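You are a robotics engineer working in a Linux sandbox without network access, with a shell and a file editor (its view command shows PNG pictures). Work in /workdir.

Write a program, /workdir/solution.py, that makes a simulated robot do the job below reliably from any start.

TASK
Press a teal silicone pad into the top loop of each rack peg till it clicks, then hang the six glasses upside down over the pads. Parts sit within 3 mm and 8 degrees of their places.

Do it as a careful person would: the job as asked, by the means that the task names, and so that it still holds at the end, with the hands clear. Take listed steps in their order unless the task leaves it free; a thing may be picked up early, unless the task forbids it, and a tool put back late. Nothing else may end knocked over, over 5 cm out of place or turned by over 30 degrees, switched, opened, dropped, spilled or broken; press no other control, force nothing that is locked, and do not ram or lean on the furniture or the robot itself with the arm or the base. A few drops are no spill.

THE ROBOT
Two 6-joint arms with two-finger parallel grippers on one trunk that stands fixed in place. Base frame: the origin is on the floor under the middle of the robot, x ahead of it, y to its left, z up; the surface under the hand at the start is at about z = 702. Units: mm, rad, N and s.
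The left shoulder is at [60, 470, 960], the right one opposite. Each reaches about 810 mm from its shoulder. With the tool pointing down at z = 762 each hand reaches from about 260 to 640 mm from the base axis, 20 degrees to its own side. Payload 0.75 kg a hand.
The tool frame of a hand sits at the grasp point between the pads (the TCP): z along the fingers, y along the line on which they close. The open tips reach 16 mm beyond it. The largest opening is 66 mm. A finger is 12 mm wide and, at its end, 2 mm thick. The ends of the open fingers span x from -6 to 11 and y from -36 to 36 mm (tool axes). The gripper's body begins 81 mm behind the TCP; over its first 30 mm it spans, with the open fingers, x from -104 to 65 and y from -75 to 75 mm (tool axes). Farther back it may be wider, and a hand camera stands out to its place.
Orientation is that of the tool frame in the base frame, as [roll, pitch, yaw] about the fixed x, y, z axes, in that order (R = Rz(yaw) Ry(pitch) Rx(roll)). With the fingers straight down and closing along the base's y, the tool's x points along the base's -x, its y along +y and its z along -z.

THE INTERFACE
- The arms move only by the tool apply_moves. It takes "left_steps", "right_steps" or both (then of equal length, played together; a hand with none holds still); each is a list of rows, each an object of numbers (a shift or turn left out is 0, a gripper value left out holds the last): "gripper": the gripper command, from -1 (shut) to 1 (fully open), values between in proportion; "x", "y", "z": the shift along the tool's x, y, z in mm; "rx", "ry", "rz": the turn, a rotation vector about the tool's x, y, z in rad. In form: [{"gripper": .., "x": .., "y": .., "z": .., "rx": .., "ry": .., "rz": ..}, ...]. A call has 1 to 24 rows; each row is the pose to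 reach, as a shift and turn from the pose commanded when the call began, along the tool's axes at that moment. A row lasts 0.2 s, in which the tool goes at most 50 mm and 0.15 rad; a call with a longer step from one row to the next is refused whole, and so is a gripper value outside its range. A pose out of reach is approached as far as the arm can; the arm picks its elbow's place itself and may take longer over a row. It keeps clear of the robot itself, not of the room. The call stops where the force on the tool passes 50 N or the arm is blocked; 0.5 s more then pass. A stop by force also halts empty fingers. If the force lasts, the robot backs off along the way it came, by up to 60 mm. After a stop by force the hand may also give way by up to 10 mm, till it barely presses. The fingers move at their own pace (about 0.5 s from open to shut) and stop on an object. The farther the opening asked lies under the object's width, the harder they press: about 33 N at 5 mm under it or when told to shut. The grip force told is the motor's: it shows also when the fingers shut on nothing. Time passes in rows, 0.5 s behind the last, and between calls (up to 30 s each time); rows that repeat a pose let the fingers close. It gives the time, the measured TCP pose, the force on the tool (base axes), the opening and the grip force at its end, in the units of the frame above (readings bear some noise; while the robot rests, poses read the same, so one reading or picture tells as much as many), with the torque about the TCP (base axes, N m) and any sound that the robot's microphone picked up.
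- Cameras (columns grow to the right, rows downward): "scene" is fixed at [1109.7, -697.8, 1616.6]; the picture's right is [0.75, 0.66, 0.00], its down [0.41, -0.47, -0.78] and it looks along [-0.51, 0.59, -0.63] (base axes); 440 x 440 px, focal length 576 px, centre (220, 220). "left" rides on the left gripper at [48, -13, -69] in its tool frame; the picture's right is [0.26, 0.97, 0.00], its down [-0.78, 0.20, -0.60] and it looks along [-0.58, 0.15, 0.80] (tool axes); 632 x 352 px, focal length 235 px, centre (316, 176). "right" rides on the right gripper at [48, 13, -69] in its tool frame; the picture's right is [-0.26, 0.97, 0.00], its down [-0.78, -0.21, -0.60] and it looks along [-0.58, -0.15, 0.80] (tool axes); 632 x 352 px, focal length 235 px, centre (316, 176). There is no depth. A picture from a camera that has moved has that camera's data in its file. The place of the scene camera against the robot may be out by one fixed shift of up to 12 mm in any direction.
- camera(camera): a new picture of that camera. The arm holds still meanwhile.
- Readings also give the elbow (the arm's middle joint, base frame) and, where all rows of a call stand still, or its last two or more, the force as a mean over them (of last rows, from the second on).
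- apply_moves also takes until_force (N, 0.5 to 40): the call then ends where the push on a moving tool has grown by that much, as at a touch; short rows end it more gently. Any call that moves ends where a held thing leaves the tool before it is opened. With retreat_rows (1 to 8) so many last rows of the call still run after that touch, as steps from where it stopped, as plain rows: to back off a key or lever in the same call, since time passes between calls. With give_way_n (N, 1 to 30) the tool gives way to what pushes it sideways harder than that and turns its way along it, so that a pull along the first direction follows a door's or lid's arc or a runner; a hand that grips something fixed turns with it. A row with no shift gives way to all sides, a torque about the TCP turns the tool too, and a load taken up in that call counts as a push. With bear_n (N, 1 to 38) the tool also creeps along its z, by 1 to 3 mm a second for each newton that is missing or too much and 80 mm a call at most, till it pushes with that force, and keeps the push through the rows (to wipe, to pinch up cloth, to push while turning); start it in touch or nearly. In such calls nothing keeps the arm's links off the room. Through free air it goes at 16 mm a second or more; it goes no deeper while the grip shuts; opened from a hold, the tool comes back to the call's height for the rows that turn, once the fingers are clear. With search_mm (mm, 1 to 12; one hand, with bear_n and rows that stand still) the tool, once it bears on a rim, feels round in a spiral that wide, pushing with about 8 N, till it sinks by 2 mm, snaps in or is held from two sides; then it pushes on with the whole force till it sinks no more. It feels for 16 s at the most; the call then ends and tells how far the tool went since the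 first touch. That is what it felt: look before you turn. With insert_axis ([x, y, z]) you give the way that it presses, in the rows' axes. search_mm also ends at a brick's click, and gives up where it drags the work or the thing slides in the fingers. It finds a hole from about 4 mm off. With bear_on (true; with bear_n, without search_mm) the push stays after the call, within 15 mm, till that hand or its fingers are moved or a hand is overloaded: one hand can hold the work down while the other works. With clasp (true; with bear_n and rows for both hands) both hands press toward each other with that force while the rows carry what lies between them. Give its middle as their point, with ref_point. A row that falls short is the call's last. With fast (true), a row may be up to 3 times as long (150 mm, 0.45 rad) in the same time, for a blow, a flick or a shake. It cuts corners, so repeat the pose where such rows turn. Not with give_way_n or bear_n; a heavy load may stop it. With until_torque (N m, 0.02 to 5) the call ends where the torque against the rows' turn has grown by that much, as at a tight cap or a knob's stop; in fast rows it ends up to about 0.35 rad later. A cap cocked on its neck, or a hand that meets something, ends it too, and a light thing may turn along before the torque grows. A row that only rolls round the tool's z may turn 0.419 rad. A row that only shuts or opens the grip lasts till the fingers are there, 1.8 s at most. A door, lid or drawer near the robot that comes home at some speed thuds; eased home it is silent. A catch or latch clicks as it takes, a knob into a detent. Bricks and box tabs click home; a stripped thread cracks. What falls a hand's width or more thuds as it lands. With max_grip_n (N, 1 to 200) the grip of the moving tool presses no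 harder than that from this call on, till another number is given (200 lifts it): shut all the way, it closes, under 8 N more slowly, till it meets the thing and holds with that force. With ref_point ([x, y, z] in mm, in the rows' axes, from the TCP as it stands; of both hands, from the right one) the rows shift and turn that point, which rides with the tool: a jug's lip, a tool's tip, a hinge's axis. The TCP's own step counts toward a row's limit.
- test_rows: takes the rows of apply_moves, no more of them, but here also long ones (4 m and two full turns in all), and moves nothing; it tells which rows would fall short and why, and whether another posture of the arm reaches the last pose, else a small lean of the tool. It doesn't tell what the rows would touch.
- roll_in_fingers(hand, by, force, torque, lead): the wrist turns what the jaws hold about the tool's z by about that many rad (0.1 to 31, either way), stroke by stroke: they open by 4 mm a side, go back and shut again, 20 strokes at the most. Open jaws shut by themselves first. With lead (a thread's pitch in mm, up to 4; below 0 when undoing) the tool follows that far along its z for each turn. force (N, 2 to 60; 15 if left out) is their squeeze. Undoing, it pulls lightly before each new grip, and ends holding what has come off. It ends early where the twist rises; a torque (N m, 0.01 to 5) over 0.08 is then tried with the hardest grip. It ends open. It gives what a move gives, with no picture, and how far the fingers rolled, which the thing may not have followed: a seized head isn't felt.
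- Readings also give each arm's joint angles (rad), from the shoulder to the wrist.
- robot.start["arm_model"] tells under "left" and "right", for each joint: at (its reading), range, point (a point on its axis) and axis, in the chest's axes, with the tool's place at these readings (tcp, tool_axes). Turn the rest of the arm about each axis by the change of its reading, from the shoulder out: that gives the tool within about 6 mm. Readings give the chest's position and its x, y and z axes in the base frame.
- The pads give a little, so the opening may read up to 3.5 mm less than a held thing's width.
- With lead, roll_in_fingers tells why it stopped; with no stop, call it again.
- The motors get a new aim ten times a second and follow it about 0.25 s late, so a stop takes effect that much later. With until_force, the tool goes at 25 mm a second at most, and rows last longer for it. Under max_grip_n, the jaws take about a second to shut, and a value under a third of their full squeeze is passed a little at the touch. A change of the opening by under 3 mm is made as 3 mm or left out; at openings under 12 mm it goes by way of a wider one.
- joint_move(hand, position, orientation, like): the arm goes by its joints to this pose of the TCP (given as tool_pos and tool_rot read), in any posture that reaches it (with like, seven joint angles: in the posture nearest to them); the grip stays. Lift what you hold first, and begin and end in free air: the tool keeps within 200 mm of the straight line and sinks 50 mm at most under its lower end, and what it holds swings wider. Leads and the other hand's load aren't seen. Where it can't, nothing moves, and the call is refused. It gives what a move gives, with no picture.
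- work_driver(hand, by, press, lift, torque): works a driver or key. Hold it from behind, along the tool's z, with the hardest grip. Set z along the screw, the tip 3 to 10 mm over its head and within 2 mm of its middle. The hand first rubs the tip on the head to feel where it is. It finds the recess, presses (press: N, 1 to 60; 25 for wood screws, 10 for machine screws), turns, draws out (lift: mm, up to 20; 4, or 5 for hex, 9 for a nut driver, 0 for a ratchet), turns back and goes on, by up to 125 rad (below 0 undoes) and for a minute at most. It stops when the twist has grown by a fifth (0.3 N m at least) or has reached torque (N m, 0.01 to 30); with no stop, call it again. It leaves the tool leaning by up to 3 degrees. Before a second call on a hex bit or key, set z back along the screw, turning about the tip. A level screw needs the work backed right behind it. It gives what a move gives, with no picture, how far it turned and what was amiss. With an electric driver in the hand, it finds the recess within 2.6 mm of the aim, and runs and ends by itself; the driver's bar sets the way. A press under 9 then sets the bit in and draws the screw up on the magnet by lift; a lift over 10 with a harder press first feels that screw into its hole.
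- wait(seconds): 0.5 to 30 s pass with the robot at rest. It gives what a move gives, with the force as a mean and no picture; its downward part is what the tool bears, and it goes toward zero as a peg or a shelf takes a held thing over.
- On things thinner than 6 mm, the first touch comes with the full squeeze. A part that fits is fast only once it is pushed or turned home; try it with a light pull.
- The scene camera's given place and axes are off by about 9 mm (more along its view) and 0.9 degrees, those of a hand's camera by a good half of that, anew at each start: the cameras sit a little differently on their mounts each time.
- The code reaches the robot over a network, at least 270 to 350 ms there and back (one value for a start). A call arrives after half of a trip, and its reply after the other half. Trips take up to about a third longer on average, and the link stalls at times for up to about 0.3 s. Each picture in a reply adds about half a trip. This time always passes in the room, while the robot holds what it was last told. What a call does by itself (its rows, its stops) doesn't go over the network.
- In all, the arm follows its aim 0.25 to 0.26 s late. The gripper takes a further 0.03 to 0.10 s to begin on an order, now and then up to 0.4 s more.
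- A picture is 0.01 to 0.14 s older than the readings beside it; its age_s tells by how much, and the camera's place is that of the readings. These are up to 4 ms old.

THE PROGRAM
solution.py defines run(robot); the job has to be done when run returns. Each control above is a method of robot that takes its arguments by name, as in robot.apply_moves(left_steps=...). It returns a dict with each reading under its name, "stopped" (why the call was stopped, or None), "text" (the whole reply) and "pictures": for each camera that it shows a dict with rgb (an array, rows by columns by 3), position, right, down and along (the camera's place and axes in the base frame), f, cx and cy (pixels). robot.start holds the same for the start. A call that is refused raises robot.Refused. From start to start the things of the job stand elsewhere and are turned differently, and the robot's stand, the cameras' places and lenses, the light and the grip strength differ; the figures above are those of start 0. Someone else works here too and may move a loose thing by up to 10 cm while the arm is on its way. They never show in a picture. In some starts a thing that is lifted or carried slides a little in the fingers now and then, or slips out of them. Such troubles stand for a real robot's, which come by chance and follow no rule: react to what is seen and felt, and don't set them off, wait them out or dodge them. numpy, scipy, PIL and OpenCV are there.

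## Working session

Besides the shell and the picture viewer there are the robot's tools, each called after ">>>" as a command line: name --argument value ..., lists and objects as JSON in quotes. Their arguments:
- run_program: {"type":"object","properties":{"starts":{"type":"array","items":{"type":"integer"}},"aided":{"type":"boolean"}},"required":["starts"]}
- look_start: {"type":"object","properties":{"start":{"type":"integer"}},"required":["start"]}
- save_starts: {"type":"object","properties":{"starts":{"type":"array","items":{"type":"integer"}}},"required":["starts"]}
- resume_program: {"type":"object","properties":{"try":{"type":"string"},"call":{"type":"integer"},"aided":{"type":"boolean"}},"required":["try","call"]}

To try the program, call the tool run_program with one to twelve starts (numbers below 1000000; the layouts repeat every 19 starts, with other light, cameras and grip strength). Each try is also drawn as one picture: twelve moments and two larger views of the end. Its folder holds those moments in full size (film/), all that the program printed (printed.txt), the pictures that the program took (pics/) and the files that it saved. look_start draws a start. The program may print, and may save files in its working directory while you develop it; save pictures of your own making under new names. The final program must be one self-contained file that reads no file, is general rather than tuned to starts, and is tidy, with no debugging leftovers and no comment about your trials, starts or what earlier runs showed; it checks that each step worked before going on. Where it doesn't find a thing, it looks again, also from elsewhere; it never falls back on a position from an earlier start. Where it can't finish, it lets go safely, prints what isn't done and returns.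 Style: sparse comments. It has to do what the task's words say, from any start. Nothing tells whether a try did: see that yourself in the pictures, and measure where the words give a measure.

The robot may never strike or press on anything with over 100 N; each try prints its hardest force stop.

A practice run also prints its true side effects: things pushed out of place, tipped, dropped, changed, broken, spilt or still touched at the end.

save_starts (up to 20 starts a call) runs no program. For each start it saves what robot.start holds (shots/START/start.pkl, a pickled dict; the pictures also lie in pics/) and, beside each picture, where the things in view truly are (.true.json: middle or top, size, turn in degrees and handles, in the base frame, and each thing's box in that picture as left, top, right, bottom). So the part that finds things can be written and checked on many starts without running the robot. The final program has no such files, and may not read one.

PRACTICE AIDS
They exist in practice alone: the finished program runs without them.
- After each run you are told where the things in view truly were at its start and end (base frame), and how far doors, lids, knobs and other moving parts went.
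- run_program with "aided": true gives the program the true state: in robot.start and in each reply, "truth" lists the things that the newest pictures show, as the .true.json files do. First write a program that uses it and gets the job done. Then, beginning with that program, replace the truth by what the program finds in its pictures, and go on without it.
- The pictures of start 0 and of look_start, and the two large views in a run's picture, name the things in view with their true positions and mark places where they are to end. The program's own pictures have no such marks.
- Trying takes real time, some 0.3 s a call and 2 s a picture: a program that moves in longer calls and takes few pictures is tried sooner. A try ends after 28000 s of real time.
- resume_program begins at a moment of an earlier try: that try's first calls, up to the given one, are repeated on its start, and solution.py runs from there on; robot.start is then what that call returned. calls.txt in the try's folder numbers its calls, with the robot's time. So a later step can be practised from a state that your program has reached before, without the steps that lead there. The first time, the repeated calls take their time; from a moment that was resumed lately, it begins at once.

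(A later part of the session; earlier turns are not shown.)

```bash
cd /workdir && ls runs/094_start13 runs/094_start13/film | head -40; ./L 094_start13 | grep -n "" | sed -n '1,400p' | cut -c1-170 | awk '/press 4|press 5/{f=1} f' | head -120
```

```text
runs/094_start13:
calls.txt
film
film.png
keep.pkl
log.txt
pics
printed.txt
solution.py
state_102.pkl
state_120.pkl
state_134.pkl
state_149.pkl
state_165.pkl
state_179.pkl
state_204.pkl
state_229.pkl
state_263.pkl
state_286.pkl
state_308.pkl
state_332.pkl
state_353.pkl
state_402.pkl
state_449.pkl
state_503.pkl
state_602.pkl
state_642.pkl
state_682.pkl
state_722.pkl
state_750.pkl
state_838.pkl
state_85.pkl
state_854.pkl
state_870.pkl
state_886.pkl
state_902.pkl
state_918.pkl
state_934.pkl

runs/094_start13/film:
112:340 752 press 4 46
113:343 760 held [0.13 -0.08 -0.07] 1.0 30.2
114:345 765 touch [-0.16 -0.63 2.52]
115:346 767 push 5 [0.32 -0.55 1.53] [-0.1 -0.5 10.6] 31.9
116:347 769 push 12 [0.34 -0.26 1.31] [-0.9 -0.7 18.2] 31.9
117:348 771 push 19 [0.45 -0.25 1.2 ] [-0.2 0. 25. ] 31.9
118:349 773 ! None snap
119:349 773 push 26 [-0.16 -0.56 -0.09] [1.2 -0.4 33. ] 31.9
120:353 780 shows 1.0
121:355 786 pad right [301.72 -543.76 723.96] [-0.61 2.42 0.11] 1.0 lean 15.0 
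122:358 791 between [0.39 -0.3 0.01] 1.0
123:359 793 gripped 30.0
124:361 796 held [-0.11 -0.14 -1. ] 0.97 30.0
125:361 796 press 5 46
126:364 804 held [-0.26 0.22 1.18] 0.97 31.9
127:368 812 touch [2.54 1.74 4.51]
128:370 816 touch [-1.79 -0.7 3.13]
129:377 827 touch [-0.42 -0.46 3.25]
130:378 829 push 5 [-0.31 -0.36 2.84] [-0.1 -1.7 16.2] 31.9
131:379 831 push 12 [0.12 -0.13 2.62] [2.5 -1.7 22.7] 31.9
132:380 833 push 19 [0.88 -0.43 0.99] [2.6 -2. 27.7] 31.9
133:381 835 push 26 [0.88 -0.53 0.89] [-1.9 -3. 32. ] 31.9
134:382 837 push 33 [1.55 -0.4 -0.25] [-2.1 -3.9 36.3] 31.9
135:386 844 shows 1.0
136:386 844 press 5 14
137:392 856 touch [0.27 -0.89 2.28]
138:393 858 push 5 [0.14 -1.08 0.09] [1.2 1.9 15.2] 14.0
139:394 860 push 12 [0.14 -1.08 -0.01] [-0.8 0.9 17.8] 14.0
140:395 862 push 19 [0.21 -1.05 -0.22] [0.3 1.8 24.2] 14.0
141:396 864 push 26 [0.21 -1.06 -0.32] [-0.3 1.3 29.7] 14.0
142:397 866 push 33 [0.23 -0.94 -0.72] [1.5 2.2 37.5] 14.0
143:398 868 push 39 [0.3 -0.94 -0.72] [1.3 0.3 41.3] 14.0
144:402 875 shows 0.86
145:402 875 FAILED a pad doesn't click in
146:404 879 find [41, 45, 41, 37]
147:406 882 find [46, 45, 160, 37]
148:406 882 true glass rack [369.0, -224.0, 818.0] est-true [-4.16 0.46 3.06] tilt 0 yaw -107.0
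149:439 950 survey 15 pads [[309.0, -457.0]] glasses [[350.0, 229.0], [686.0, 250.0], [676.0, 444.0], [354.0, 360.0], [575.0, 372.0], [336.0, 486.0]]
150:442 957 find [31, 44, 40, 39]
151:444 961 find [44, 54, 165, 31]
152:444 961 true glass rack [369.0, -224.0, 818.0] est-true [-3.51 1.14 3.12] tilt 0 yaw -107.0
153:444 961 shows 0.67
154:446 965 perched [5.31 -0.58 -1.81] 0.86
155:448 968 between [1.49 0.7 -4.1 ] 0.46
156:449 972 FAILED a pad has moved
157:451 974 find [37, 42, 41, 28]
158:453 978 find [44, 51, 158, 37]
159:453 978 true glass rack [369.0, -224.0, 818.0] est-true [-3.99 0.66 3.15] tilt 0 yaw -107.0
160:486 1045 survey 15 pads [[309.0, -458.0]] glasses [[350.0, 229.0], [575.0, 372.0], [686.0, 250.0], [676.0, 444.0], [354.0, 361.0], [336.0, 486.0]]
161:489 1053 find [28, 43, 41, 35]
162:491 1056 find [46, 61, 156, 34]
163:491 1056 true glass rack [369.0, -224.0, 818.0] est-true [-3.28 0.82 3.19] tilt 0 yaw -107.0
164:491 1056 shows 0.72
165:493 1061 perched [5.27 0. -2.21] 0.86
166:496 1066 between [1.38 0.59 -3.43] 0.52
167:497 1068 gripped 32.8
168:499 1071 held [0.43 -0.08 -0.45] 0.5 32.8
169:499 1071 press 5 46
170:502 1076 held [-0.14 0.09 0.02] 0.38 32.8
171:503 1079 FAILED a pad doesn't sit right between the fingers
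172:503 1079 aside [258. -51. 723.85] lean 0.27
173:510 1096 find [37, 60, 61, 37]
174:512 1100 find [33, 165, 164, 38]
175:512 1100 true glass rack [368.0, -224.0, 818.0] est-true [-3.36 1.29 3.21] tilt 0 yaw -107.0
176:545 1167 survey 15 pads [[256.0, -50.0]] glasses [[352.0, 229.0], [676.0, 444.0], [686.0, 250.0], [354.0, 361.0], [575.0, 372.0], [335.0, 486.0]]
177:548 1174 find [31, 47, 46, 28]
178:550 1177 find [38, 56, 171, 36]
179:550 1177 true glass rack [368.0, -224.0, 818.0] est-true [-3.22 1.15 3.22] tilt 0 yaw -107.0
180:550 1177 shows 0.0
181:552 1183 pad right [255.63 -49.34 723.82] [-0.08 0.77 -0.05] 0.94 lean 0.0 
182:555 1188 between [-0.68 0.49 0.2 ] 0.96
183:556 1190 gripped 30.0
184:558 1193 held [0.13 -0.02 -0.67] 0.94 30.2
185:558 1193 press 5 46
186:561 1200 held [-0.71 0.35 1.22] 1.0 31.6
187:563 1204 touch [1.01 1.41 4.68]
188:567 1212 touch [0.73 0.52 5.61]
189:568 1214 push 5 [0.76 0.75 3.5 ] [0.3 1. 12.4] 31.9
190:569 1216 push 12 [0.79 0.76 3.49] [-0.2 -0.2 18.4] 31.9
191:570 1218 push 19 [0.8 0.76 3.19] [-0.4 0.8 23. ] 31.9
192:571 1220 push 26 [0.89 0.66 3.09] [0.5 1. 30.4] 31.9
193:572 1221 push 33 [1.45 0.48 2.28] [3.3 1.9 34.5] 31.9
194:573 1223 push 39 [1.45 0.48 2.28] [3.8 1.3 36.3] 31.9
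195:577 1231 shows 1.0
196:577 1231 press 5 14
197:585 1245 touch [1.26 1.28 5.1 ]
198:588 1250 touch [0.31 -0.23 4.6 ]
199:589 1252 push 5 [-0.44 -0.52 1.31] [1.9 -0.6 9.9] 13.7
200:590 1254 push 12 [-0.32 -0.53 1.2 ] [-1.7 -2.2 15.6] 13.7
201:591 1256 push 19 [-0.22 -0.44 1.1 ] [1.3 0.7 22.3] 13.4
202:592 1258 push 26 [-0.19 -0.55 1.1 ] [1.5 0.5 28.3] 13.7
203:593 1260 push 33 [-0.08 -0.53 1. ] [2.2 0.5 34.6] 13.4
204:594 1262 push 39 [-0.07 -0.65 1. ] [0.2 -1.8 41.2] 13.7
205:597 1269 ! None thud
206:598 1269 shows 0.26
207:600 1273 find [23, 41, 42, 32]
208:602 1277 find [23, 53, 167, 39]
209:602 1277 true glass rack [367.0, -224.0, 818.0] est-true [-2.46 0.24 2.85] tilt 0 yaw -107.0
210:602 1277 shows 0.0
211:602 1277 FAILED a pad doesn't stay in its loop
212:604 1280 find [33, 38, 46, 34]
213:606 1284 find [24, 48, 166, 32]
214:606 1284 true glass rack [367.0, -224.0, 818.0] est-true [-2.77 1.3 2.84] tilt 0 yaw -107.0
215:637 1345 survey 15 pads [[344.0, -321.0]] glasses [[352.0, 230.0], [677.0, 444.0], [354.0, 361.0], [575.0, 373.0], [686.0, 250.0], [336.0, 487.0]]
216:640 1352 find [33, 54, 43, 31]
217:642 1356 find [47, 45, 176, 46]
218:642 1356 true glass rack [367.0, -224.0, 818.0] est-true [-2.78 0.4 2.84] tilt 0 yaw -107.0
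219:642 1356 shows 0.0
220:642 1356 FAILED a pad lies where no hand can get at it
221:644 1359 find [31, 53, 52, 23]
222:646 1363 find [22, 48, 178, 40]
223:646 1363 true glass rack [367.0, -224.0, 818.0] est-true [-2.6 0.18 2.84] tilt 0 yaw -107.0
224:677 1424 survey 15 pads [[344.0, -321.0]] glasses [[354.0, 361.0], [352.0, 230.0], [575.0, 373.0], [676.0, 444.0], [686.0, 250.0], [335.0, 487.0]]
225:680 1431 find [39, 54, 43, 33]
226:682 1434 find [40, 48, 171, 31]
227:682 1434 true glass rack [367.0, -224.0, 818.0] est-true [-2.95 -0.07 2.85] tilt 0 yaw -107.0
228:682 1434 shows 0.0
229:682 1434 FAILED a pad lies where no hand can get at it
230:684 1438 find [26, 58, 57, 28]
231:686 1441 find [23, 46, 177, 36]
```

```bash
cd /workdir && ./L 094_start13 | cut -c1-140 | sed -n '1,111p' | grep -v "between\|gripped\|find" | head -90; ls runs/094_start13/pics | awk -F_ '$1>=360 && $1<=602' | tr '\n' ' '; cat t/press.py
```

```text
/workdir/runs/094_start13
7 9 eye left [-1.5 7.08 5.83 2.53 -0.32 3.76] 0.91
15 23 eye right [4.71 -4.19 -4.88 -0.72 -0.45 -5.32] 0.96
18 30 true glass rack [536.0, 110.0, 818.0] est-true [15.81 -7.2 -3.38] tilt 0 yaw -79.0
58 126 rack [538.08 107.49 707.62] 10.98 97.36 zero [1.23 0.37 -0.37 -2.71 -0.97 -1.02] [-0.12 -0.03 0. -0.69 0.65 -5. ]
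58 126 gauge [2.03 -2.28 1.62] -0.02 size 98.09
85 197 survey 25 pads [[398.0, 30.0], [575.0, -63.0], [517.0, -120.0], [433.0, -69.0], [514.0, -233.0], [374.0, -253.0]] glasses [[336.0, 48
85 197 in the way [0, 1, 2, 3, 4, 5] []
88 206 pad right [375.49 -251.6 723.16] [1.12 1.07 -0.04] 0.82 lean 0.0 
97 220 held [0.57 -0. -0.9 ] 0.97 30.0
97 220 aside [258. -62. 723.2] lean 0.32
102 234 in the way [0, 1, 2, 3, 4] []
104 238 pad right [514.55 -231.86 723.38] [0.57 0.76 0.18] 1.0 lean 0.0 
115 256 held [0.47 0.06 -0.53] 0.97 30.2
115 256 aside [258. 4. 723.2] lean 0.31
120 270 in the way [0, 1, 2, 3] []
123 277 pad right [432.5 -69.51 723.21] [-0.68 -0.28 0.01] 0.9 lean 0.0 
129 287 held [1. 0.08 -0.8 ] 1.0 30.2
129 287 aside [280. -414. 723.2] lean 0.41
134 302 in the way [0, 1, 2] []
136 307 pad right [517.09 -119.78 723.33] [0.21 0.69 0.12] 0.96 lean 0.0 
143 318 held [0.78 0.02 -0.73] 0.9 30.0
143 318 aside [291. -480. 723.2] lean 0.28
149 335 in the way [0, 1] []
153 347 pad right [397.71 30.87 723.3 ] [0.11 0.44 0.1 ] 1.0 lean 15.0 
159 357 held [0.71 -0.69 -1.74] 0.93 30.0
159 357 aside [346. -436. 723.2] lean 15.25
165 375 in the way [0] []
168 384 pad right [574.22 -62.41 723.49] [-0.41 0.35 0.29] 1.0 lean 30.0 
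173 393 held [0.74 -0.02 -1.04] 0.97 30.0
173 393 aside [302. -546. 723.2] lean 29.96
179 410 in the way [] []
204 470 survey 9 pads [[262.0, 5.0], [345.0, -436.0], [281.0, -414.0], [259.0, -61.0], [290.0, -480.0], [302.0, -546.0]] glasses [[350.0, 22
204 470 in the way [] []
207 478 true glass rack [536.0, 110.0, 818.0] est-true [0.08 -0.14 2.5 ] tilt 0 yaw -79.0
207 478 slide: off 369.52 [538.16 107.35] 10.99
207 478 hold right -87.63 -45.0 10.0 90.0 21.06 16 16 [697.37 326.84]
229 531 true glass rack [372.0, -218.0, 818.0] est-true [-3.28 0.35 2.48] tilt 0 yaw -108.0
229 531 slide: off 4.28 [370.66 -220.09] -17.94
231 537 pad right [259.76 4.87 723.2 ] [-2.22 0.02 0.02] 0.92 lean 0.0 
241 553 held [0.3 -0.01 -1.41] 0.88 30.0
241 553 press 0 46
244 560 held [0.03 -0.01 -0.06] 0.91 30.0
248 568 touch [1.98 1.34 5.08]
255 580 touch [0.57 -0.49 5.69]
256 582 push 5 [0.32 -0. 2.2 ] [3.7 3.5 11.5] 31.9
257 584 push 12 [0.22 -0.2 2.1 ] [-0.8 -0.9 14.3] 31.9
258 586 push 19 [0.17 -0.29 1.89] [1.1 -0.4 20.5] 31.9
259 589 ! None snap
259 589 push 26 [-0.05 -0.4 1. ] [0.8 0.2 24.4] 31.9
263 597 shows 1.0
265 602 pad right [344.53 -434.73 723.16] [-0.8 1.42 0.02] 0.96 lean 0.0 
273 615 held [0.4 -0.04 -0.81] 0.94 30.2
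273 615 press 1 46
276 622 held [0.58 -0.01 -0.4 ] 0.91 30.2
278 627 touch [0.29 0.1 3.81]
279 629 push 5 [0.42 -0.37 2.2 ] [1.4 1.3 11.5] 31.9
280 631 push 12 [0.32 -0.57 2. ] [-2.7 -1.1 16.3] 31.9
281 633 push 19 [0.42 -0.75 1.8 ] [1.2 2.6 23.5] 31.9
282 635 ! None snap
282 635 push 26 [0.41 -0.53 0.79] [4. 2.9 28.7] 31.9
286 643 shows 1.0
288 649 pad right [279.39 -412.46 723.29] [-1.12 1.98 0.11] 1.0 lean 15.0 
294 659 held [0.15 -0.09 -1.15] 0.97 30.0
294 659 press 2 46
297 666 held [0.05 -0.11 0.04] 0.94 30.0
300 672 touch [0.87 -0.17 2.83]
301 674 push 5 [1.21 -0.01 2.16] [0.1 -0.1 14.7] 31.6
302 676 push 12 [1.32 -0.1 1.93] [2.3 -0.2 21.6] 31.6
303 678 push 19 [1.4 -0.21 1.83] [0. 0.8 24.2] 31.6
304 681 ! None snap
304 681 push 26 [1.18 -0.51 0.74] [1. 0.6 28.7] 31.6
308 688 shows 1.0
310 694 pad right [258.6 -60.94 723.25] [-0.75 0.32 0.03] 0.92 lean 0.0 
316 704 held [0.13 -0.07 -0.35] 0.94 30.0
316 704 press 3 46
319 710 held [-0.18 0.02 0. ] 0.87 30.0
324 719 touch [-0.12 -0.87 3.83]
325 722 push 5 [0.67 -0.01 2.22] [0.2 4. 11.4] 31.6
326 724 push 12 [0.78 0.24 2.11] [2.5 4.2 18.6] 31.6
327 726 push 19 [0.58 -0.28 2.02] [-1.9 -1.9 22.2] 31.6
328 728 ! None snap
328 728 push 26 [0.36 -0.26 0.92] [1.8 4.1 28.4] 31.6
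332 736 shows 1.0
334 742 pad right [289.97 -477.85 723.69] [-0.45 1.98 0.11] 1.0 lean 15.0 
340 752 held [0.26 -0.04 -1.14] 1.0 30.2
360_right.json 360_right.png 363_right.json 363_right.png 366_right.json 366_right.png 380_right.json 380_right.png 382_right.json 382_right.png 385_right.json 385_right.png 388_right.json 388_right.png 391_right.json 391_right.png 402_right.json 402_right.png 404_right.json 404_right.png 407_right.json 407_right.png 410_right.json 410_right.png 413_right.json 413_right.png 436_right.json 436_right.png 439_right.json 439_right.png 453_right.json 453_right.png 455_right.json 455_right.png 457_right.json 457_right.png 459_right.json 459_right.png 461_right.json 461_right.png 463_right.json 463_right.png 465_right.json 465_right.png 467_right.json 467_right.png 469_right.json 469_right.png 472_right.json 472_right.png 474_right.json 474_right.png 477_left.json 477_left.png 480_right.json 480_right.png 483_left.json 483_left.png 485_left.json 485_left.png 487_left.json 487_left.png 489_left.json 489_left.png 491_left.json 491_left.png 494_right.json 494_right.png 497_right.json 497_right.png 499_right.json 499_right.png 501_right.json 501_right.png 504_right.json 504_right.png 506_right.json 506_right.png 508_right.json 508_right.png 510_right.json 510_right.png 512_right.json 512_right.png 514_right.json 514_right.png 516_right.json 516_right.png 518_right.json 518_right.png 520_right.json 520_right.png 522_right.json 522_right.png 526_left.json 526_left.png 529_right.json 529_right.png 532_left.json 532_left.png 534_left.json 534_left.png 536_left.json 536_left.png 538_left.json 538_left.png 540_left.json 540_left.png 543_right.json 543_right.png 545_right.json 545_right.png 547_right.json 547_right.png 551_right.json 551_right.png 554_right.json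 554_right.png 557_right.json 557_right.png 565_right.json 565_right.png 567_right.json 567_right.png 569_right.json 569_right.png 571_right.json 571_right.png 573_right.json 573_right.png 575_right.json 575_right.png 577_right.json 577_right.png 580_right.json 580_right.png 582_right.json 582_right.png 584_right.json 584_right.png 587_left.json 587_left.png 590_right.json 590_right.png 593_left.json 593_left.png 595_left.json 595_left.png 597_left.json 597_left.png 599_left.json 599_left.png 601_left.json 601_left.png import sys,glob,re,numpy as np
num=lambda s:[float(x) for x in re.findall(r'-?\d+\.?\d*(?:e-?\d+)?',s)]
rows=[]
for pre in sys.argv[1:]:
  for d in sorted(glob.glob('/workdir/runs/'+pre+'*')):
    try: L=open(d+'/log.txt').read().split('\n')
    except: continue
    head=0;cur=None
    for l in L:
        if 'slide: off' in l: head=np.radians(num(l)[-1])
        if ' press ' in l:
            cur=dict(d=d.split('/')[-1],peg=int(num(l)[2]),p=[],snap=False,head=head); rows.append(cur)
        if cur and ' push ' in l: cur['p'].append(num(l)[2:6])
        if cur and 'snap' in l: cur['snap']=True
out=[]
for r in rows:
    if not r['p']: continue
    p=np.array(r['p']); c,s=np.cos(r['head']),np.sin(r['head']); k=p[min(1,len(p)-1)]
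    inward=(k[1]*c+k[2]*s)*(-1 if r['peg']<3 else 1); along=-k[1]*s+k[2]*c
    out.append((np.hypot(inward,along),r['d'],r['peg'],round(inward,1),round(along,1),'z',k[3],'F',p[-1,0],p[-1,3],r['snap']))
print(len(out),sum(not o[-1] for o in out))
for o in sorted(out,reverse=True):
    if o[0]>1.15 or not o[-1]: print(*o[1:])
print(np.bincount([int(o[8]) for o in out if o[-1]])[[5,12,19,26,33,39]])
```

```bash
cd /workdir && python t/press.py 09 08 07| tail -40; sed -n '360,403p' runs/094_start13/calls.txt | cut -c1-150
```

```text
49 4
094_start14 3 0.4 2.6 z 3.18 F 19.0 1.89 True
094_start2 4 1.6 1.1 z 1.95 F 12.0 1.95 True
094_start4 5 -0.3 1.5 z 4.02 F 19.0 3.0 True
094_start9 0 -0.0 -1.5 z -1.49 F 33.0 -2.71 True
094_start2 0 -1.3 -0.2 z 0.81 F 12.0 0.81 True
094_start13 2 -1.3 0.3 z 1.93 F 26.0 0.74 True
094_start2 3 -0.1 1.2 z 3.72 F 19.0 2.63 True
094_start13 5 0.5 1.0 z 3.49 F 39.0 2.28 False
094_start13 5 0.5 -1.0 z -0.01 F 39.0 -0.72 False
094_start13 5 -0.1 -0.6 z 1.2 F 39.0 1.0 False
094_start13 5 0.2 -0.1 z 2.62 F 33.0 -0.25 False
360 795.9 s apply_moves
361 796.3 s camera
362 801.0 s apply_moves
363 803.7 s apply_moves
364 804.0 s camera
365 806.2 s apply_moves
366 807.7 s apply_moves
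367 809.2 s apply_moves
368 811.5 s apply_moves
369 813.4 s apply_moves
370 815.7 s apply_moves
371 817.6 s apply_moves
372 819.0 s apply_moves
373 820.5 s apply_moves
374 822.0 s apply_moves
375 823.5 s apply_moves
376 825.0 s apply_moves
377 827.3 s apply_moves
378 829.4 s apply_moves
379 831.2 s apply_moves
380 833.1 s apply_moves
381 835.0 s apply_moves
382 836.9 s apply_moves
383 839.6 s apply_moves
384 841.5 s apply_moves
385 844.2 s apply_moves
386 844.6 s camera
387 847.4 s apply_moves
388 850.1 s apply_moves
389 850.4 s camera
390 852.6 s apply_moves
391 854.1 s apply_moves
392 856.4 s apply_moves
393 858.4 s apply_moves
394 860.3 s apply_moves
395 862.2 s apply_moves
396 864.0 s apply_moves
397 865.9 s apply_moves
398 867.9 s apply_moves
399 871.0 s apply_moves
400 872.7 s apply_moves
401 875.4 s apply_moves
402 875.7 s camera
403 878.7 s apply_movesTraceback (most recent call last):
  File "/workdir/t/press.py", line 24, in <module>
    print(np.bincount([int(o[8]) for o in out if o[-1]])[[5,12,19,26,33,39]])
          ~~~~~~~~~~~~~~~~~~~~~~~~~~~~~~~~~~~~~~~~~~~~~~^^^^^^^^^^^^^^^^^^^^
IndexError: index 39 is out of bounds for axis 0 with size 34
```

```bash
cd /workdir && cat > t/mont.py <<'E'
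import sys,cv2,numpy as np
# usage: mont.py out cols scale x0,y0,x1,y1|full files...
out,cols,scale,box=sys.argv[1],int(sys.argv[2]),float(sys.argv[3]),sys.argv[4]
ims=[]
for f in sys.argv[5:]:
    im=cv2.imread(f)
    if box!='full':
        x0,y0,x1,y1=map(int,box.split(',')); im=im[y0:y1,x0:x1]
    im=cv2.resize(im,None,fx=scale,fy=scale,interpolation=cv2.INTER_CUBIC)
    cv2.putText(im,f.split('/')[-1][:-4],(4,14),0,0.5,(0,0,255),1)
    ims.append(im)
while len(ims)%cols: ims.append(np.zeros_like(ims[0]))
cv2.imwrite(out,np.vstack([np.hstack(ims[i:i+cols]) for i in range(0,len(ims),cols)]))
E
P=runs/094_start13/pics; grep -c camera runs/094_start13/calls.txt; ls $P | grep png | wc -l; ls $P | grep png | head -8; grep camera runs/094_start13/calls.txt | head -5;  python t/mont.py v1.png 2 1.0 full $P/363_right.png $P/366_right.png $P/380_right.png $P/385_right.png $P/388_right.png $P/391_right.png $P/402_right.png $P/404_right.png
```

```text
293
296
000_left.png
000_right.png
000_scene.png
003_left.png
006_left.png
008_left.png
014_right.png
016_right.png
3 5.0 s camera
5 7.4 s camera
7 9.8 s camera
11 18.8 s camera
13 21.2 s camera
```

View /workdir/v1.png

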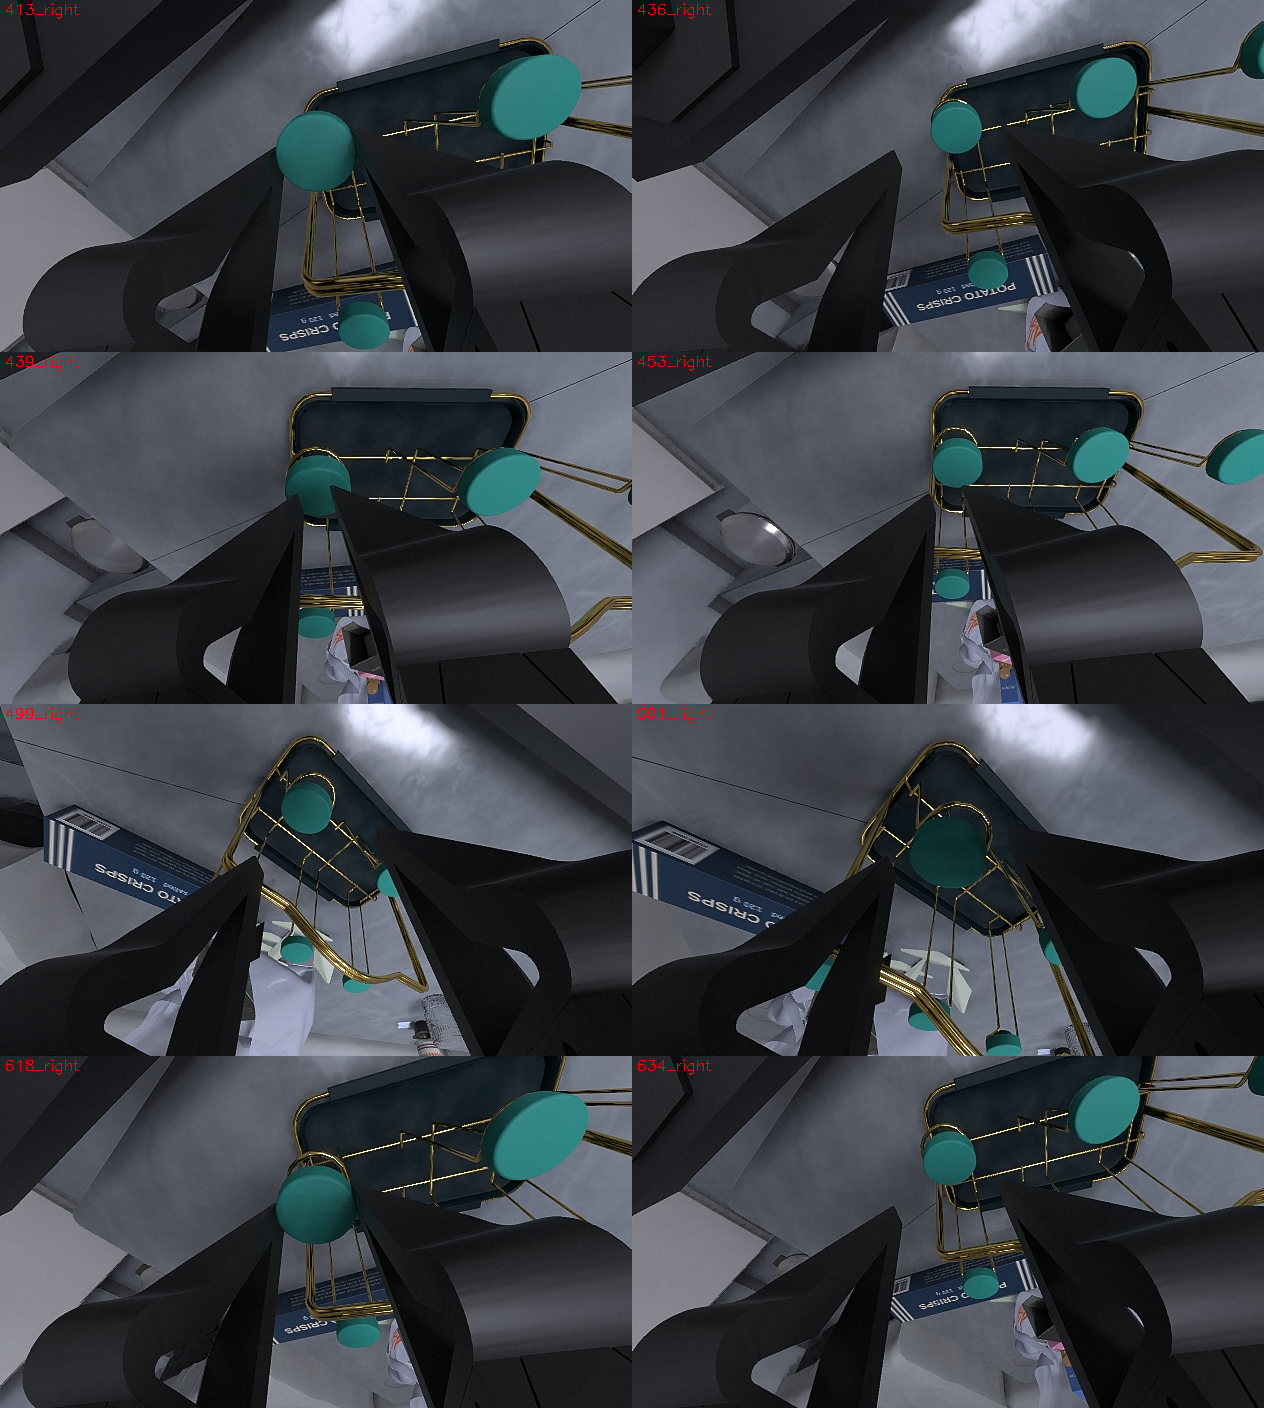

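```bash
cd /workdir && cat > P <<'E'
#!/usr/bin/env python3
import sys,glob,os
d='/workdir/runs/'+sys.argv[1]
calls=[int(l.split()[0]) for l in open(d+'/calls.txt') if 'camera' in l]
pics=sorted([p for p in glob.glob(d+'/pics/*.png') if not os.path.basename(p).startswith('000')],key=lambda p:int(os.path.basename(p).split('_')[0]))
m=dict(zip(calls[::-1],pics[::-1]))
if '-' in sys.argv[2]:
    a,b=map(int,sys.argv[2].split('-')); print(*[m[c] for c in calls if a<=c<=b and c in m])
else: print(*[m[int(c)] for c in sys.argv[2:]])
E
chmod +x P; python t/mont.py v1.png 2 1.0 full $(./P 094_start13 364 386 389 402 446 448 561 577)
```

```text
(no output)
```

View /workdir/v1.png

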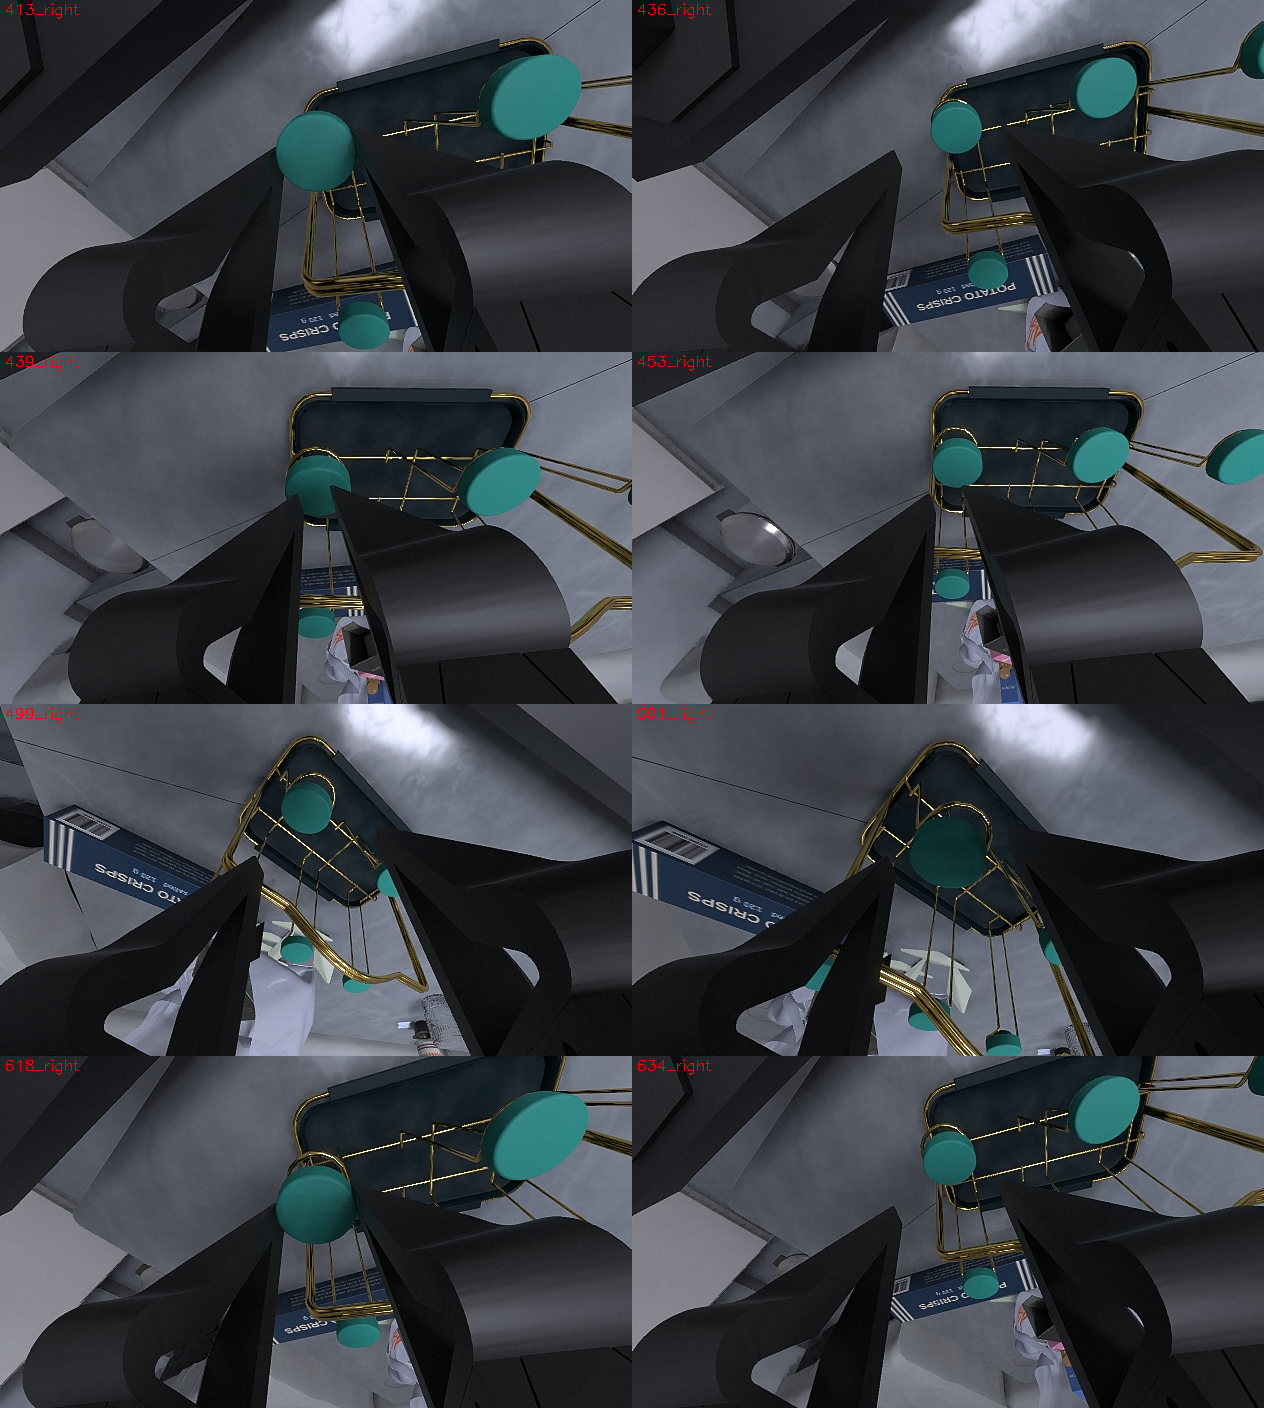

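```bash
cd /workdir && cat debug.py; sed -n 1,60p src/d_rack.py; cat t/e30.py
```

```text
import pickle as _pk, os as _os
np.set_printoptions(precision=2,suppress=True,linewidth=200)
_S=dict(n=0,t=0,last=None,robot=None,quiet=False)
def LOG(*a):
    if len(a)==1 and a[0] is None: return
    if _S['quiet']: return
    a=[round(float(v),2) if isinstance(v,(float,np.floating)) else v for v in a]
    if _S['robot'] is None: print(*a); return
    with open('log.txt','a') as f: print('%d %.0f'%(_S['n'],_S['t']),*a,file=f)
def KEEP(tag,**k):
    if _S['robot'] is None: return
    with open('keep.pkl','ab') as f: _pk.dump(dict({a:tuple(b) if isinstance(b,View) else b for a,b in k.items()},tag=tag,n=_S['n'],truth=things(),W=_S.get('W')),f)
def SAVE(cell,tag=''):
    robots={s:a.robot for s,a in cell.arms.items()}
    for a in cell.arms.values(): a.robot=None
    n=_S['n']; _pk.dump(dict(vars(cell),arms={s:vars(a) for s,a in cell.arms.items()},left=0,right=0,estimate={k:v for k,v in vars(cell.estimate).items() if k!='arms'},_W=_S.get('W')),open('state_%d.pkl'%n,'wb')); LOG('SAVED',n,tag)
    for s,a in cell.arms.items(): a.robot=robots[s]
def LOAD(robot,folder,n,cls=None):
    d=_pk.load(open('/workdir/runs/%s/state_%d.pkl'%(folder,n),'rb')); _S['n']=n; robot.start=robot.wait(seconds=.5); cell=(cls or Cell)(robot)
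    for s,a in cell.arms.items(): vars(a).update(d['arms'][s],robot=robot); a.read(robot.start)
    vars(cell.estimate).update(d['estimate']); _S['W']=d['_W']
    vars(cell).update({k:v for k,v in d.items() if k not in ('arms','left','right','estimate','_W')}); return cell
def gauge(cell):
    t=_S['robot'].start.get('truth')
    if not t: return
    t=[x for x in (t['things'] if isinstance(t,dict) else t) if x['name']=='glass rack'][0]; _S['W']=cell.rack@inv(pose(turn(2,(t['yaw']+90)*DEG),(*t['centre'][:2],t['foot_top_z'][0]))); LOG('gauge',_S['W'][:3,3],heading_of(_S['W'][:3,0])/DEG,'size',t['size'][0]/2.62)
def things(name=''):
    t=(_S['last'] or {}).get('truth') or []; t=t['things'] if isinstance(t,dict) else t
    return [x for x in t if name in x['name']]
def TRUE(name,near,tag=''):
    L=things(name)
    if L:
        W=_S.get('W',np.eye(4)); t=min(L,key=lambda t:norm(place(W,t['centre'])-near)); LOG('  true',tag,name,t['centre'],'est-true',near-place(W,t['centre']),'tilt',t['tilt'],'yaw',t.get('yaw')); return t
def kept(folder):
    out=[]
    with open(folder+'/keep.pkl','rb') as f:
        while True:
            try: out.append(_pk.load(f))
            except EOFError: return out
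class Spy:
    def __init__(s,r): s._r=r; s.start=r.start; s.Refused=r.Refused; _S['robot']=s; _S['last']=r.start
    def __getattr__(s,k):
        def f(**kw):
            _S['n']+=1; r=getattr(s._r,k)(**kw); _S['t']=r.get('time',_S['t'])
            if r.get('pictures'):
                _S['last']=r; _S['rack']=things('glass rack') or _S.get('rack'); _S['pads']=(_S.get('pads',[])+[t['centre'] for t in things('silicone') if t['centre'][2]>850])
            if k=='apply_moves' and _S.get('trace'):
                with open('trace.pkl','ab') as f: _pk.dump((_S['n'],kw,{a:b for a,b in r.items() if a not in('pictures','truth','text')}),f)
            if r.get('stopped') or r.get('heard'): LOG('  !',r.get('stopped'),r.get('heard'))
            for key in r:
                if 'reach' in key: LOG('  !',key,r[key])
            return r
        return f
if 'run' in globals():
    _run=run
    def run(robot): _run(Spy(robot))
VERBOSE=False
def draw(rgb,uv,box=None,k=2,gamma=.7,r=1.):
    x0,y0,x1,y1=box or (0,0,rgb.shape[1],rgb.shape[0])
    im=cv2.warpAffine((255*(rgb/255.)**gamma).astype(np.uint8),np.array([[k,0,(.5-x0)*k-.5],[0,k,(.5-y0)*k-.5]],float),(int((x1-x0)*k),int((y1-y0)*k)),flags=cv2.INTER_CUBIC)
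    for U,c in zip(uv if isinstance(uv,list) else [uv],((255,0,0),(0,255,0),(0,120,255),(255,255,0))):
        for u in U.reshape(-1,2): cv2.circle(im,tuple(np.round(((u-[x0,y0]+.5)*k-.5)*16).clip(-99999,99999).astype(int).tolist()),int(16*r),c,-1,cv2.LINE_AA,4)
    return im
def CHECK(peg,seen,off):
    G=things('embossed'); W=_S.get('W')
    if not G or W is None or not _S.get('pads'): return
    g=min(G,key=lambda t:norm((place(W,t['centre'])-seen[:3,3])[:2])); p=min(_S['pads'][::-1],key=lambda p:round(norm(np.subtract(p,g['centre'])[:2])/30))
    d=(W[:3,:3]@np.subtract(p,g['centre'])*[1,1,0])@seen[:3,:2]
    LOG('  TRUEOFF',peg,d,'err',None if off is None else off@seen[:3,:2]-d,'tilt',g['tilt'],'rack',[(*t['centre'][:2],t['yaw']) for t in things('glass rack')])
def FINAL():
    r=_S['robot']
    if not _S.get('W') is not None: return
    T={}
    for cam in ('scene','right','left'):
        r.camera(camera=cam)
        for t in things(): T[t['name'],tuple(t['centre'])]=t
    G=np.array([t['centre'] for t in T.values() if 'emboss' in t['name'] and t['centre'][2]>800]); R=[t for t in T.values() if t['name']=='glass rack'] or _S.get('rack')
    if len(G)<6 or not R: return LOG('FINAL',len(G),R)
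    R=R[0]; best=None
    for yaw in R['yaw']+90+np.linspace(-.6,.6,7):
        g=place(inv(pose(turn(2,yaw*DEG),R['centre'])),G); L=LOOPS*R['size'][0]/262
        d=(g[np.argmin(norm((g[None]-L[:,None])[...,:2]),1)]-L)[:,:2]
        if best is None or (d**2).sum()<(best**2).sum(): best=d
    LOG('FINAL',best.round(1).tolist(),'max',norm(best).max(),'tilts',sorted(t['tilt'] for t in T.values() if 'emboss' in t['name'])[0])
def OFFS(tag='',cams=('scene',)):
    r=_S['robot']; T={}
    if r is None or _S.get('W') is None: return
    for cam in cams:
        r.camera(camera=cam)
        for t in things(): T[t['name'],tuple(t['centre'])]=t
    GL=[t for t in T.values() if 'emboss' in t['name'] and t['centre'][2]>790]; G=np.array([t['centre'] for t in GL]); R=[t for t in T.values() if t['name']=='glass rack']
    if not len(G) or not R: return LOG('OFFS',tag,len(G),R)
    R=R[0]; best=None; L=LOOPS*R['size'][0]/262
    for yaw in R['yaw']+90+np.linspace(-.5,.5,7):
        g=place(inv(pose(turn(2,yaw*DEG),R['centre'])),G); k=np.argmin(norm((g[:,None]-L[None])[...,:2]),1)
        d=(g-L[k])[np.argsort(k),:2]
        if best is None or (d**2).sum()<(best**2).sum(): best=d
    LOG('OFFS',tag,R['centre'],R['yaw'],R['tilt'],'mean',best.mean(0),best.round(0).astype(int).tolist(),min(t['tilt'] for t in GL))
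# ---- The rack: x across it, y along its handle, z up from the table

LOOPS = grid([64.2, -63.3], [86.7, -8.6, -101.9], [165])


def handle(y):
    return np.c_[0 * y, y, 198.2 + 28 * np.cos(np.minimum(np.abs(y) / 42.1, np.pi / 2))]


def rack_wires():
    """Rows of point, tangent and radius."""
    rows = []

    def wire(points, radius):
        points = np.asarray(points, float)
        rows.append(np.c_[(points[1:] + points[:-1]) / 2, unit(np.diff(points, axis=0)), [radius] * (len(points) - 1)])

    for loop in LOOPS:
        out = np.sign(loop[0]) * X
        knee, foot = loop - 8.5 * out - 1.5 * Z, loop - 23.2 * out + [3, 0, -130.3]
        for half in (-15.05 * Y, 15.05 * Y):
            wire(np.linspace(foot, knee, 11) + half, 1.25)
            wire(np.linspace(knee, loop, 3) + half, 1.25)
        t = np.linspace(0, np.pi, 11)[:, None]
        wire(loop + 15.6 * (Y * np.cos(t) + out * np.sin(t)), 1.25)
    for s in (-1, 1):
        wire(np.linspace((0.6 + 25.5 * s, -100, 29), (0.6 + 25.5 * s, 100, 29), 17), 1.6)
        wire(np.linspace((-45, 129.6 * s, 7.4), (45, 129.6 * s, 7.4), 7), 3)
        for across_sign in (-1, 1):
            wire((ring(30.6, 7.4, 20)[:6] + [53.1, 98.9, 0]) * [across_sign, s, 1], 3)
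        wire(np.linspace((0, 127.9 * s, 30), (0, 123.3 * s, 185), 11), 3.7)
        wire(handle(s * np.linspace(70, 110, 5)), 3.7)
    wire(handle(np.linspace(-50, 50, 11)), 3.7)
    return np.vstack(rows)


WIRES = rack_wires()


def gold(rgb):
    image = balanced(rgb)
    r, g, b = image.transpose(2, 0, 1)
    return np.clip(((r + g) / 2 - b - 0.5 * np.abs(0.85 * r - g)) / (image.mean(2) + 30), -0.05, 0.5)


def wire_scores(golden, cameras, sigma):
    image = np.clip(golden - 0.03, 0, 0.2)
    image = np.clip(blur(image, sigma) - blur(image, 3 * sigma), -0.1 / sigma, 0.1 / sigma)
    image[[0, -1]] = image[:, [0, -1]] = 0
    return sample(image, project(cameras, WIRES[::2, :3])).sum(1)


def match_wires(golden, camera, reach):
    pixels, normals = across(camera, WIRES[:, :3], WIRES[:, 3:6])
    depth = place(inv(camera), WIRES[:, :3])[:, 2]
    use = (depth > 30) & in_view(pixels) & (norm(np.cross(unit(WIRES[:, :3] - camera[:3, 3]), WIRES[:, 3:6])) > 0.2)
    use[0] |= not use.any()
    pixels, normals = pixels[use], normals[use]
    width = np.hypot(np.minimum(WIRES[use, 6] * FOCAL / np.maximum(depth[use], 30), 12) * 0.9, 0.8)
    steps, taps = np.linspace(-1, 1, 41) * (reach + 0.3 * width)[:, None], np.linspace(-3, 3, 13)
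FROM=('068_start12',673); VERBOSE=False
def _run(robot):
    cell=LOAD(robot,*FROM); cell.home=cell.way[0]
    succeeds(return_rack,cell,0); park(cell); FINAL()
```

```bash
cd /workdir && sed -n 60,200p src/d_rack.py
```

```text
    steps, taps = np.linspace(-1, 1, 41) * (reach + 0.3 * width)[:, None], np.linspace(-3, 3, 13)
    kernel = (1 - taps ** 2) * np.exp(-taps ** 2 / 2)
    probes = pixels[:, None, None] + (steps[..., None] + width[:, None, None] * taps)[..., None] * normals[:, None, None]
    along = (normals[:, ::-1] * [1, -1])[:, None, None]
    ridge = np.mean([sample(golden, probes + a * along) @ (kernel - kernel.mean()) for a in (-1.2, 0, 1.2)], 0)
    inner, i = ridge[:, 1:-1], np.arange(len(pixels))
    peaks = (inner >= ridge[:, :-2]) & (inner > ridge[:, 2:]) & (inner > 0.125)
    j = np.argmax(peaks * inner * np.exp(-np.linspace(-1, 1, 39) ** 2), 1) + 1
    found = peaks[i, j - 1]
    off = steps[i, j] + (steps[:, 1] - steps[:, 0]) * peak_offset(ridge[i, j - 1], ridge[i, j], ridge[i, j + 1])
    weighted = normals / np.hypot(1, 0.4 * width)[:, None]
    return WIRES[use, :3][found], (pixels + off[:, None] * normals)[found], weighted[found]


def track_rack(golden, guess, cov):
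    """The camera's pose in the rack's frame, its covariance and the number of wire points that fit."""
    def misfit(step, points, seen, normals):
        return ((project(guess @ twist(step), points) - seen) * normals).sum(-1)

    step, prior = np.zeros(6), 0.4 * np.linalg.cholesky(np.linalg.inv(cov)).T
    doubt = FOCAL * np.sqrt(np.trace(cov[:3, :3]) + np.trace(cov[3:, 3:]) / 250 ** 2)
    sigmas = [s for s in (6, 4.5, 3.5, 2.7, 2, 2, 1.5) if s < doubt]
    if sigmas:
        step = search([lambda d, s=s: wire_scores(golden, guess @ twist(d), s) for s in sigmas], cov)
    for reach in (6, 4, 2.5, 2):
        match = match_wires(golden, guess @ twist(step), reach)
        step = least_squares(lambda d: np.r_[misfit(d, *match), prior @ d], step, loss="cauchy", f_scale=reach / 4,
                             x_scale=np.sqrt(np.diag(cov)), ftol=1e-4).x
    gaps = misfit(step, *match)
    slopes = ((misfit(step + 1e-4 * np.eye(6), *match) - gaps) / 1e-4)[:, np.abs(gaps) < 0.6]
    floor = np.diag([1.0] * 3 + [1e-5] * 3)
    return guess @ twist(step), np.linalg.inv(slopes @ slopes.T / 0.5 ** 2 + floor), slopes.shape[1]


class Estimate:
    """A Kalman filter, fed with sightings of the rack, for its pose and size and for both arms' errors."""

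    SLACK = np.diag(np.square([0.002] * 3 + [0.5] * 3))

    def __init__(self, arms):
        self.arms = arms
        self.eyes = {side: arm.eye for side, arm in arms.items()}
        zero = np.array([1, 0.6, 0.6, 3, 3, 3]) * DEG
        mount, eye = [0.007, 0.007, 1e-4, 2, 2, 1.5], [0.0025] * 3 + [0.4] * 3
        self.mean = np.r_[560, 0, 704, 0, 1, np.zeros(36)]
        self.cov = np.diag(np.r_[200, 200, 8, 1, 0.02, np.tile(np.r_[zero, mount, eye], 2)] ** 2)

    @property
    def rack(self):
        return pose(turn(2, self.mean[3]), self.mean[:3])

    @property
    def table(self):
        return self.mean[2]

    @property
    def size(self):
        return self.mean[4]

    def errors(self, state, side):
        own, shoulder = state[..., 5 + 18 * SIDES.index(side):], shift(SHOULDER[side])
        return own[..., :6], shoulder @ twist(own[..., 6:]) @ inv(shoulder), self.eyes[side] @ twist(own[..., 12:])

    def expected(self, state, side, q):
        zero, mount, eye = self.errors(state, side)
        camera = inv(pose(turn(2, state[..., 3]), state[..., :3])) @ mount @ links(side, q + zero)[2] @ eye
        return pose(camera, camera[..., :3, 3] / state[..., 4:5])

    def linearise(self, state, side, q, camera):
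        states = state + np.vstack([np.zeros(len(state)), 1e-4 * np.eye(len(state))])
        gaps = untwist(inv(camera) @ self.expected(states, side, q))
        return gaps[0], (gaps[1:] - gaps[0]).T / 1e-4

    def absorb(self, sightings, prior=None):
        mean, cov = prior or (self.mean, self.cov)
        state = self.mean
        for _ in range(3):
            info = np.linalg.inv(cov)
            pull = info @ (mean - state)
            for side, q, camera, noise in sightings:
                gap, slopes = self.linearise(state, side, q, camera)
                weight = slopes.T @ np.linalg.inv(noise + self.SLACK)
                info, pull = info + weight @ slopes, pull - weight @ gap
            state = state + np.linalg.solve(info, pull)
        self.mean, self.cov = state, np.linalg.inv(info)
        for side, arm in self.arms.items():
            arm.zero, arm.mount, arm.eye = self.errors(state, side)

    def put(self, rack):
        self.mean[[0, 1, 3]] = *rack[:2, 3], heading_of(rack[:3, 0])

    def loosen(self, by):
        """The rack may have slid by about so many millimetres."""
        self.cov = self.cov + np.diag(np.r_[by, by, 0, by / 130, np.zeros(37)] ** 2)

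    def sight(self, arm, rgb, least):
        guess = self.expected(self.mean, arm.side, arm.q)
        slopes = self.linearise(self.mean, arm.side, arm.q, guess)[1]
        cov = slopes @ self.cov @ slopes.T + 4 * self.SLACK
        camera, noise, count = track_rack(gold(rgb), guess, cov)
        gap = untwist(inv(guess) @ camera)
        LOG('sight', arm.side, count, gap[:3] / DEG, gap[3:], gap @ np.linalg.solve(cov + noise, gap))
        KEEP('sight', rgb=rgb, guess=guess, camera=camera, count=count, cov=cov)
        if count >= least and gap @ np.linalg.solve(cov + noise, gap) < 40:
            return arm.side, arm.q, camera, noise
        return None

    def find_rack(self, arm, rgb):
        """Searches for the rack near its last place, or at first wherever gold shows, and starts its estimate afresh."""
        golden, camera = gold(rgb), arm.camera
        middle, span, turns = self.mean, np.arange(-120, 121, 10), self.mean[3] + np.arange(-40, 40, 5) * DEG
        if self.cov[3, 3] > 0.5:
            spots = on_level(camera, np.argwhere(blur(golden, 1) > 0.08)[:, ::-1], self.table + 90)
            spots = spots[norm(spots[:, :2] - [500, 0]) < 450]
            middle, turns = np.median(spots, 0) if len(spots) else middle, np.arange(-90, 270, 6) * DEG
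        found, nudges = [], grid([-0.6, 0, 0.6], [-0.6, 0, 0.6], [0], [-0.005, 0, 0.005])
        for some in np.split(turns, 4):
            tried = grid(middle[0] + span, middle[1] + span, [self.table], some)
            for sigma in (6, 4, 3):
                cameras = inv(pose(turn(2, tried[:, 3]), tried[:, :3])) @ camera
                best = np.argsort(-wire_scores(golden, cameras, sigma))[:150]
                tried = np.vstack(tried[best, None] + sigma * nudges)
            found.append(track_rack(golden, cameras[best[0]], np.diag(np.square([0.03] * 3 + [12] * 3))))
        seen, noise, count = max(found, key=lambda f: f[2])
        LOG('find', [f[2] for f in found])
        if count < 85:
            return False
        self.put(camera @ inv(seen))
        self.cov[[0, 1, 3]], self.cov[:, [0, 1, 3]] = 0, 0
        self.loosen(25)
        self.absorb([(arm.side, arm.q, seen, noise)])
        return True
```

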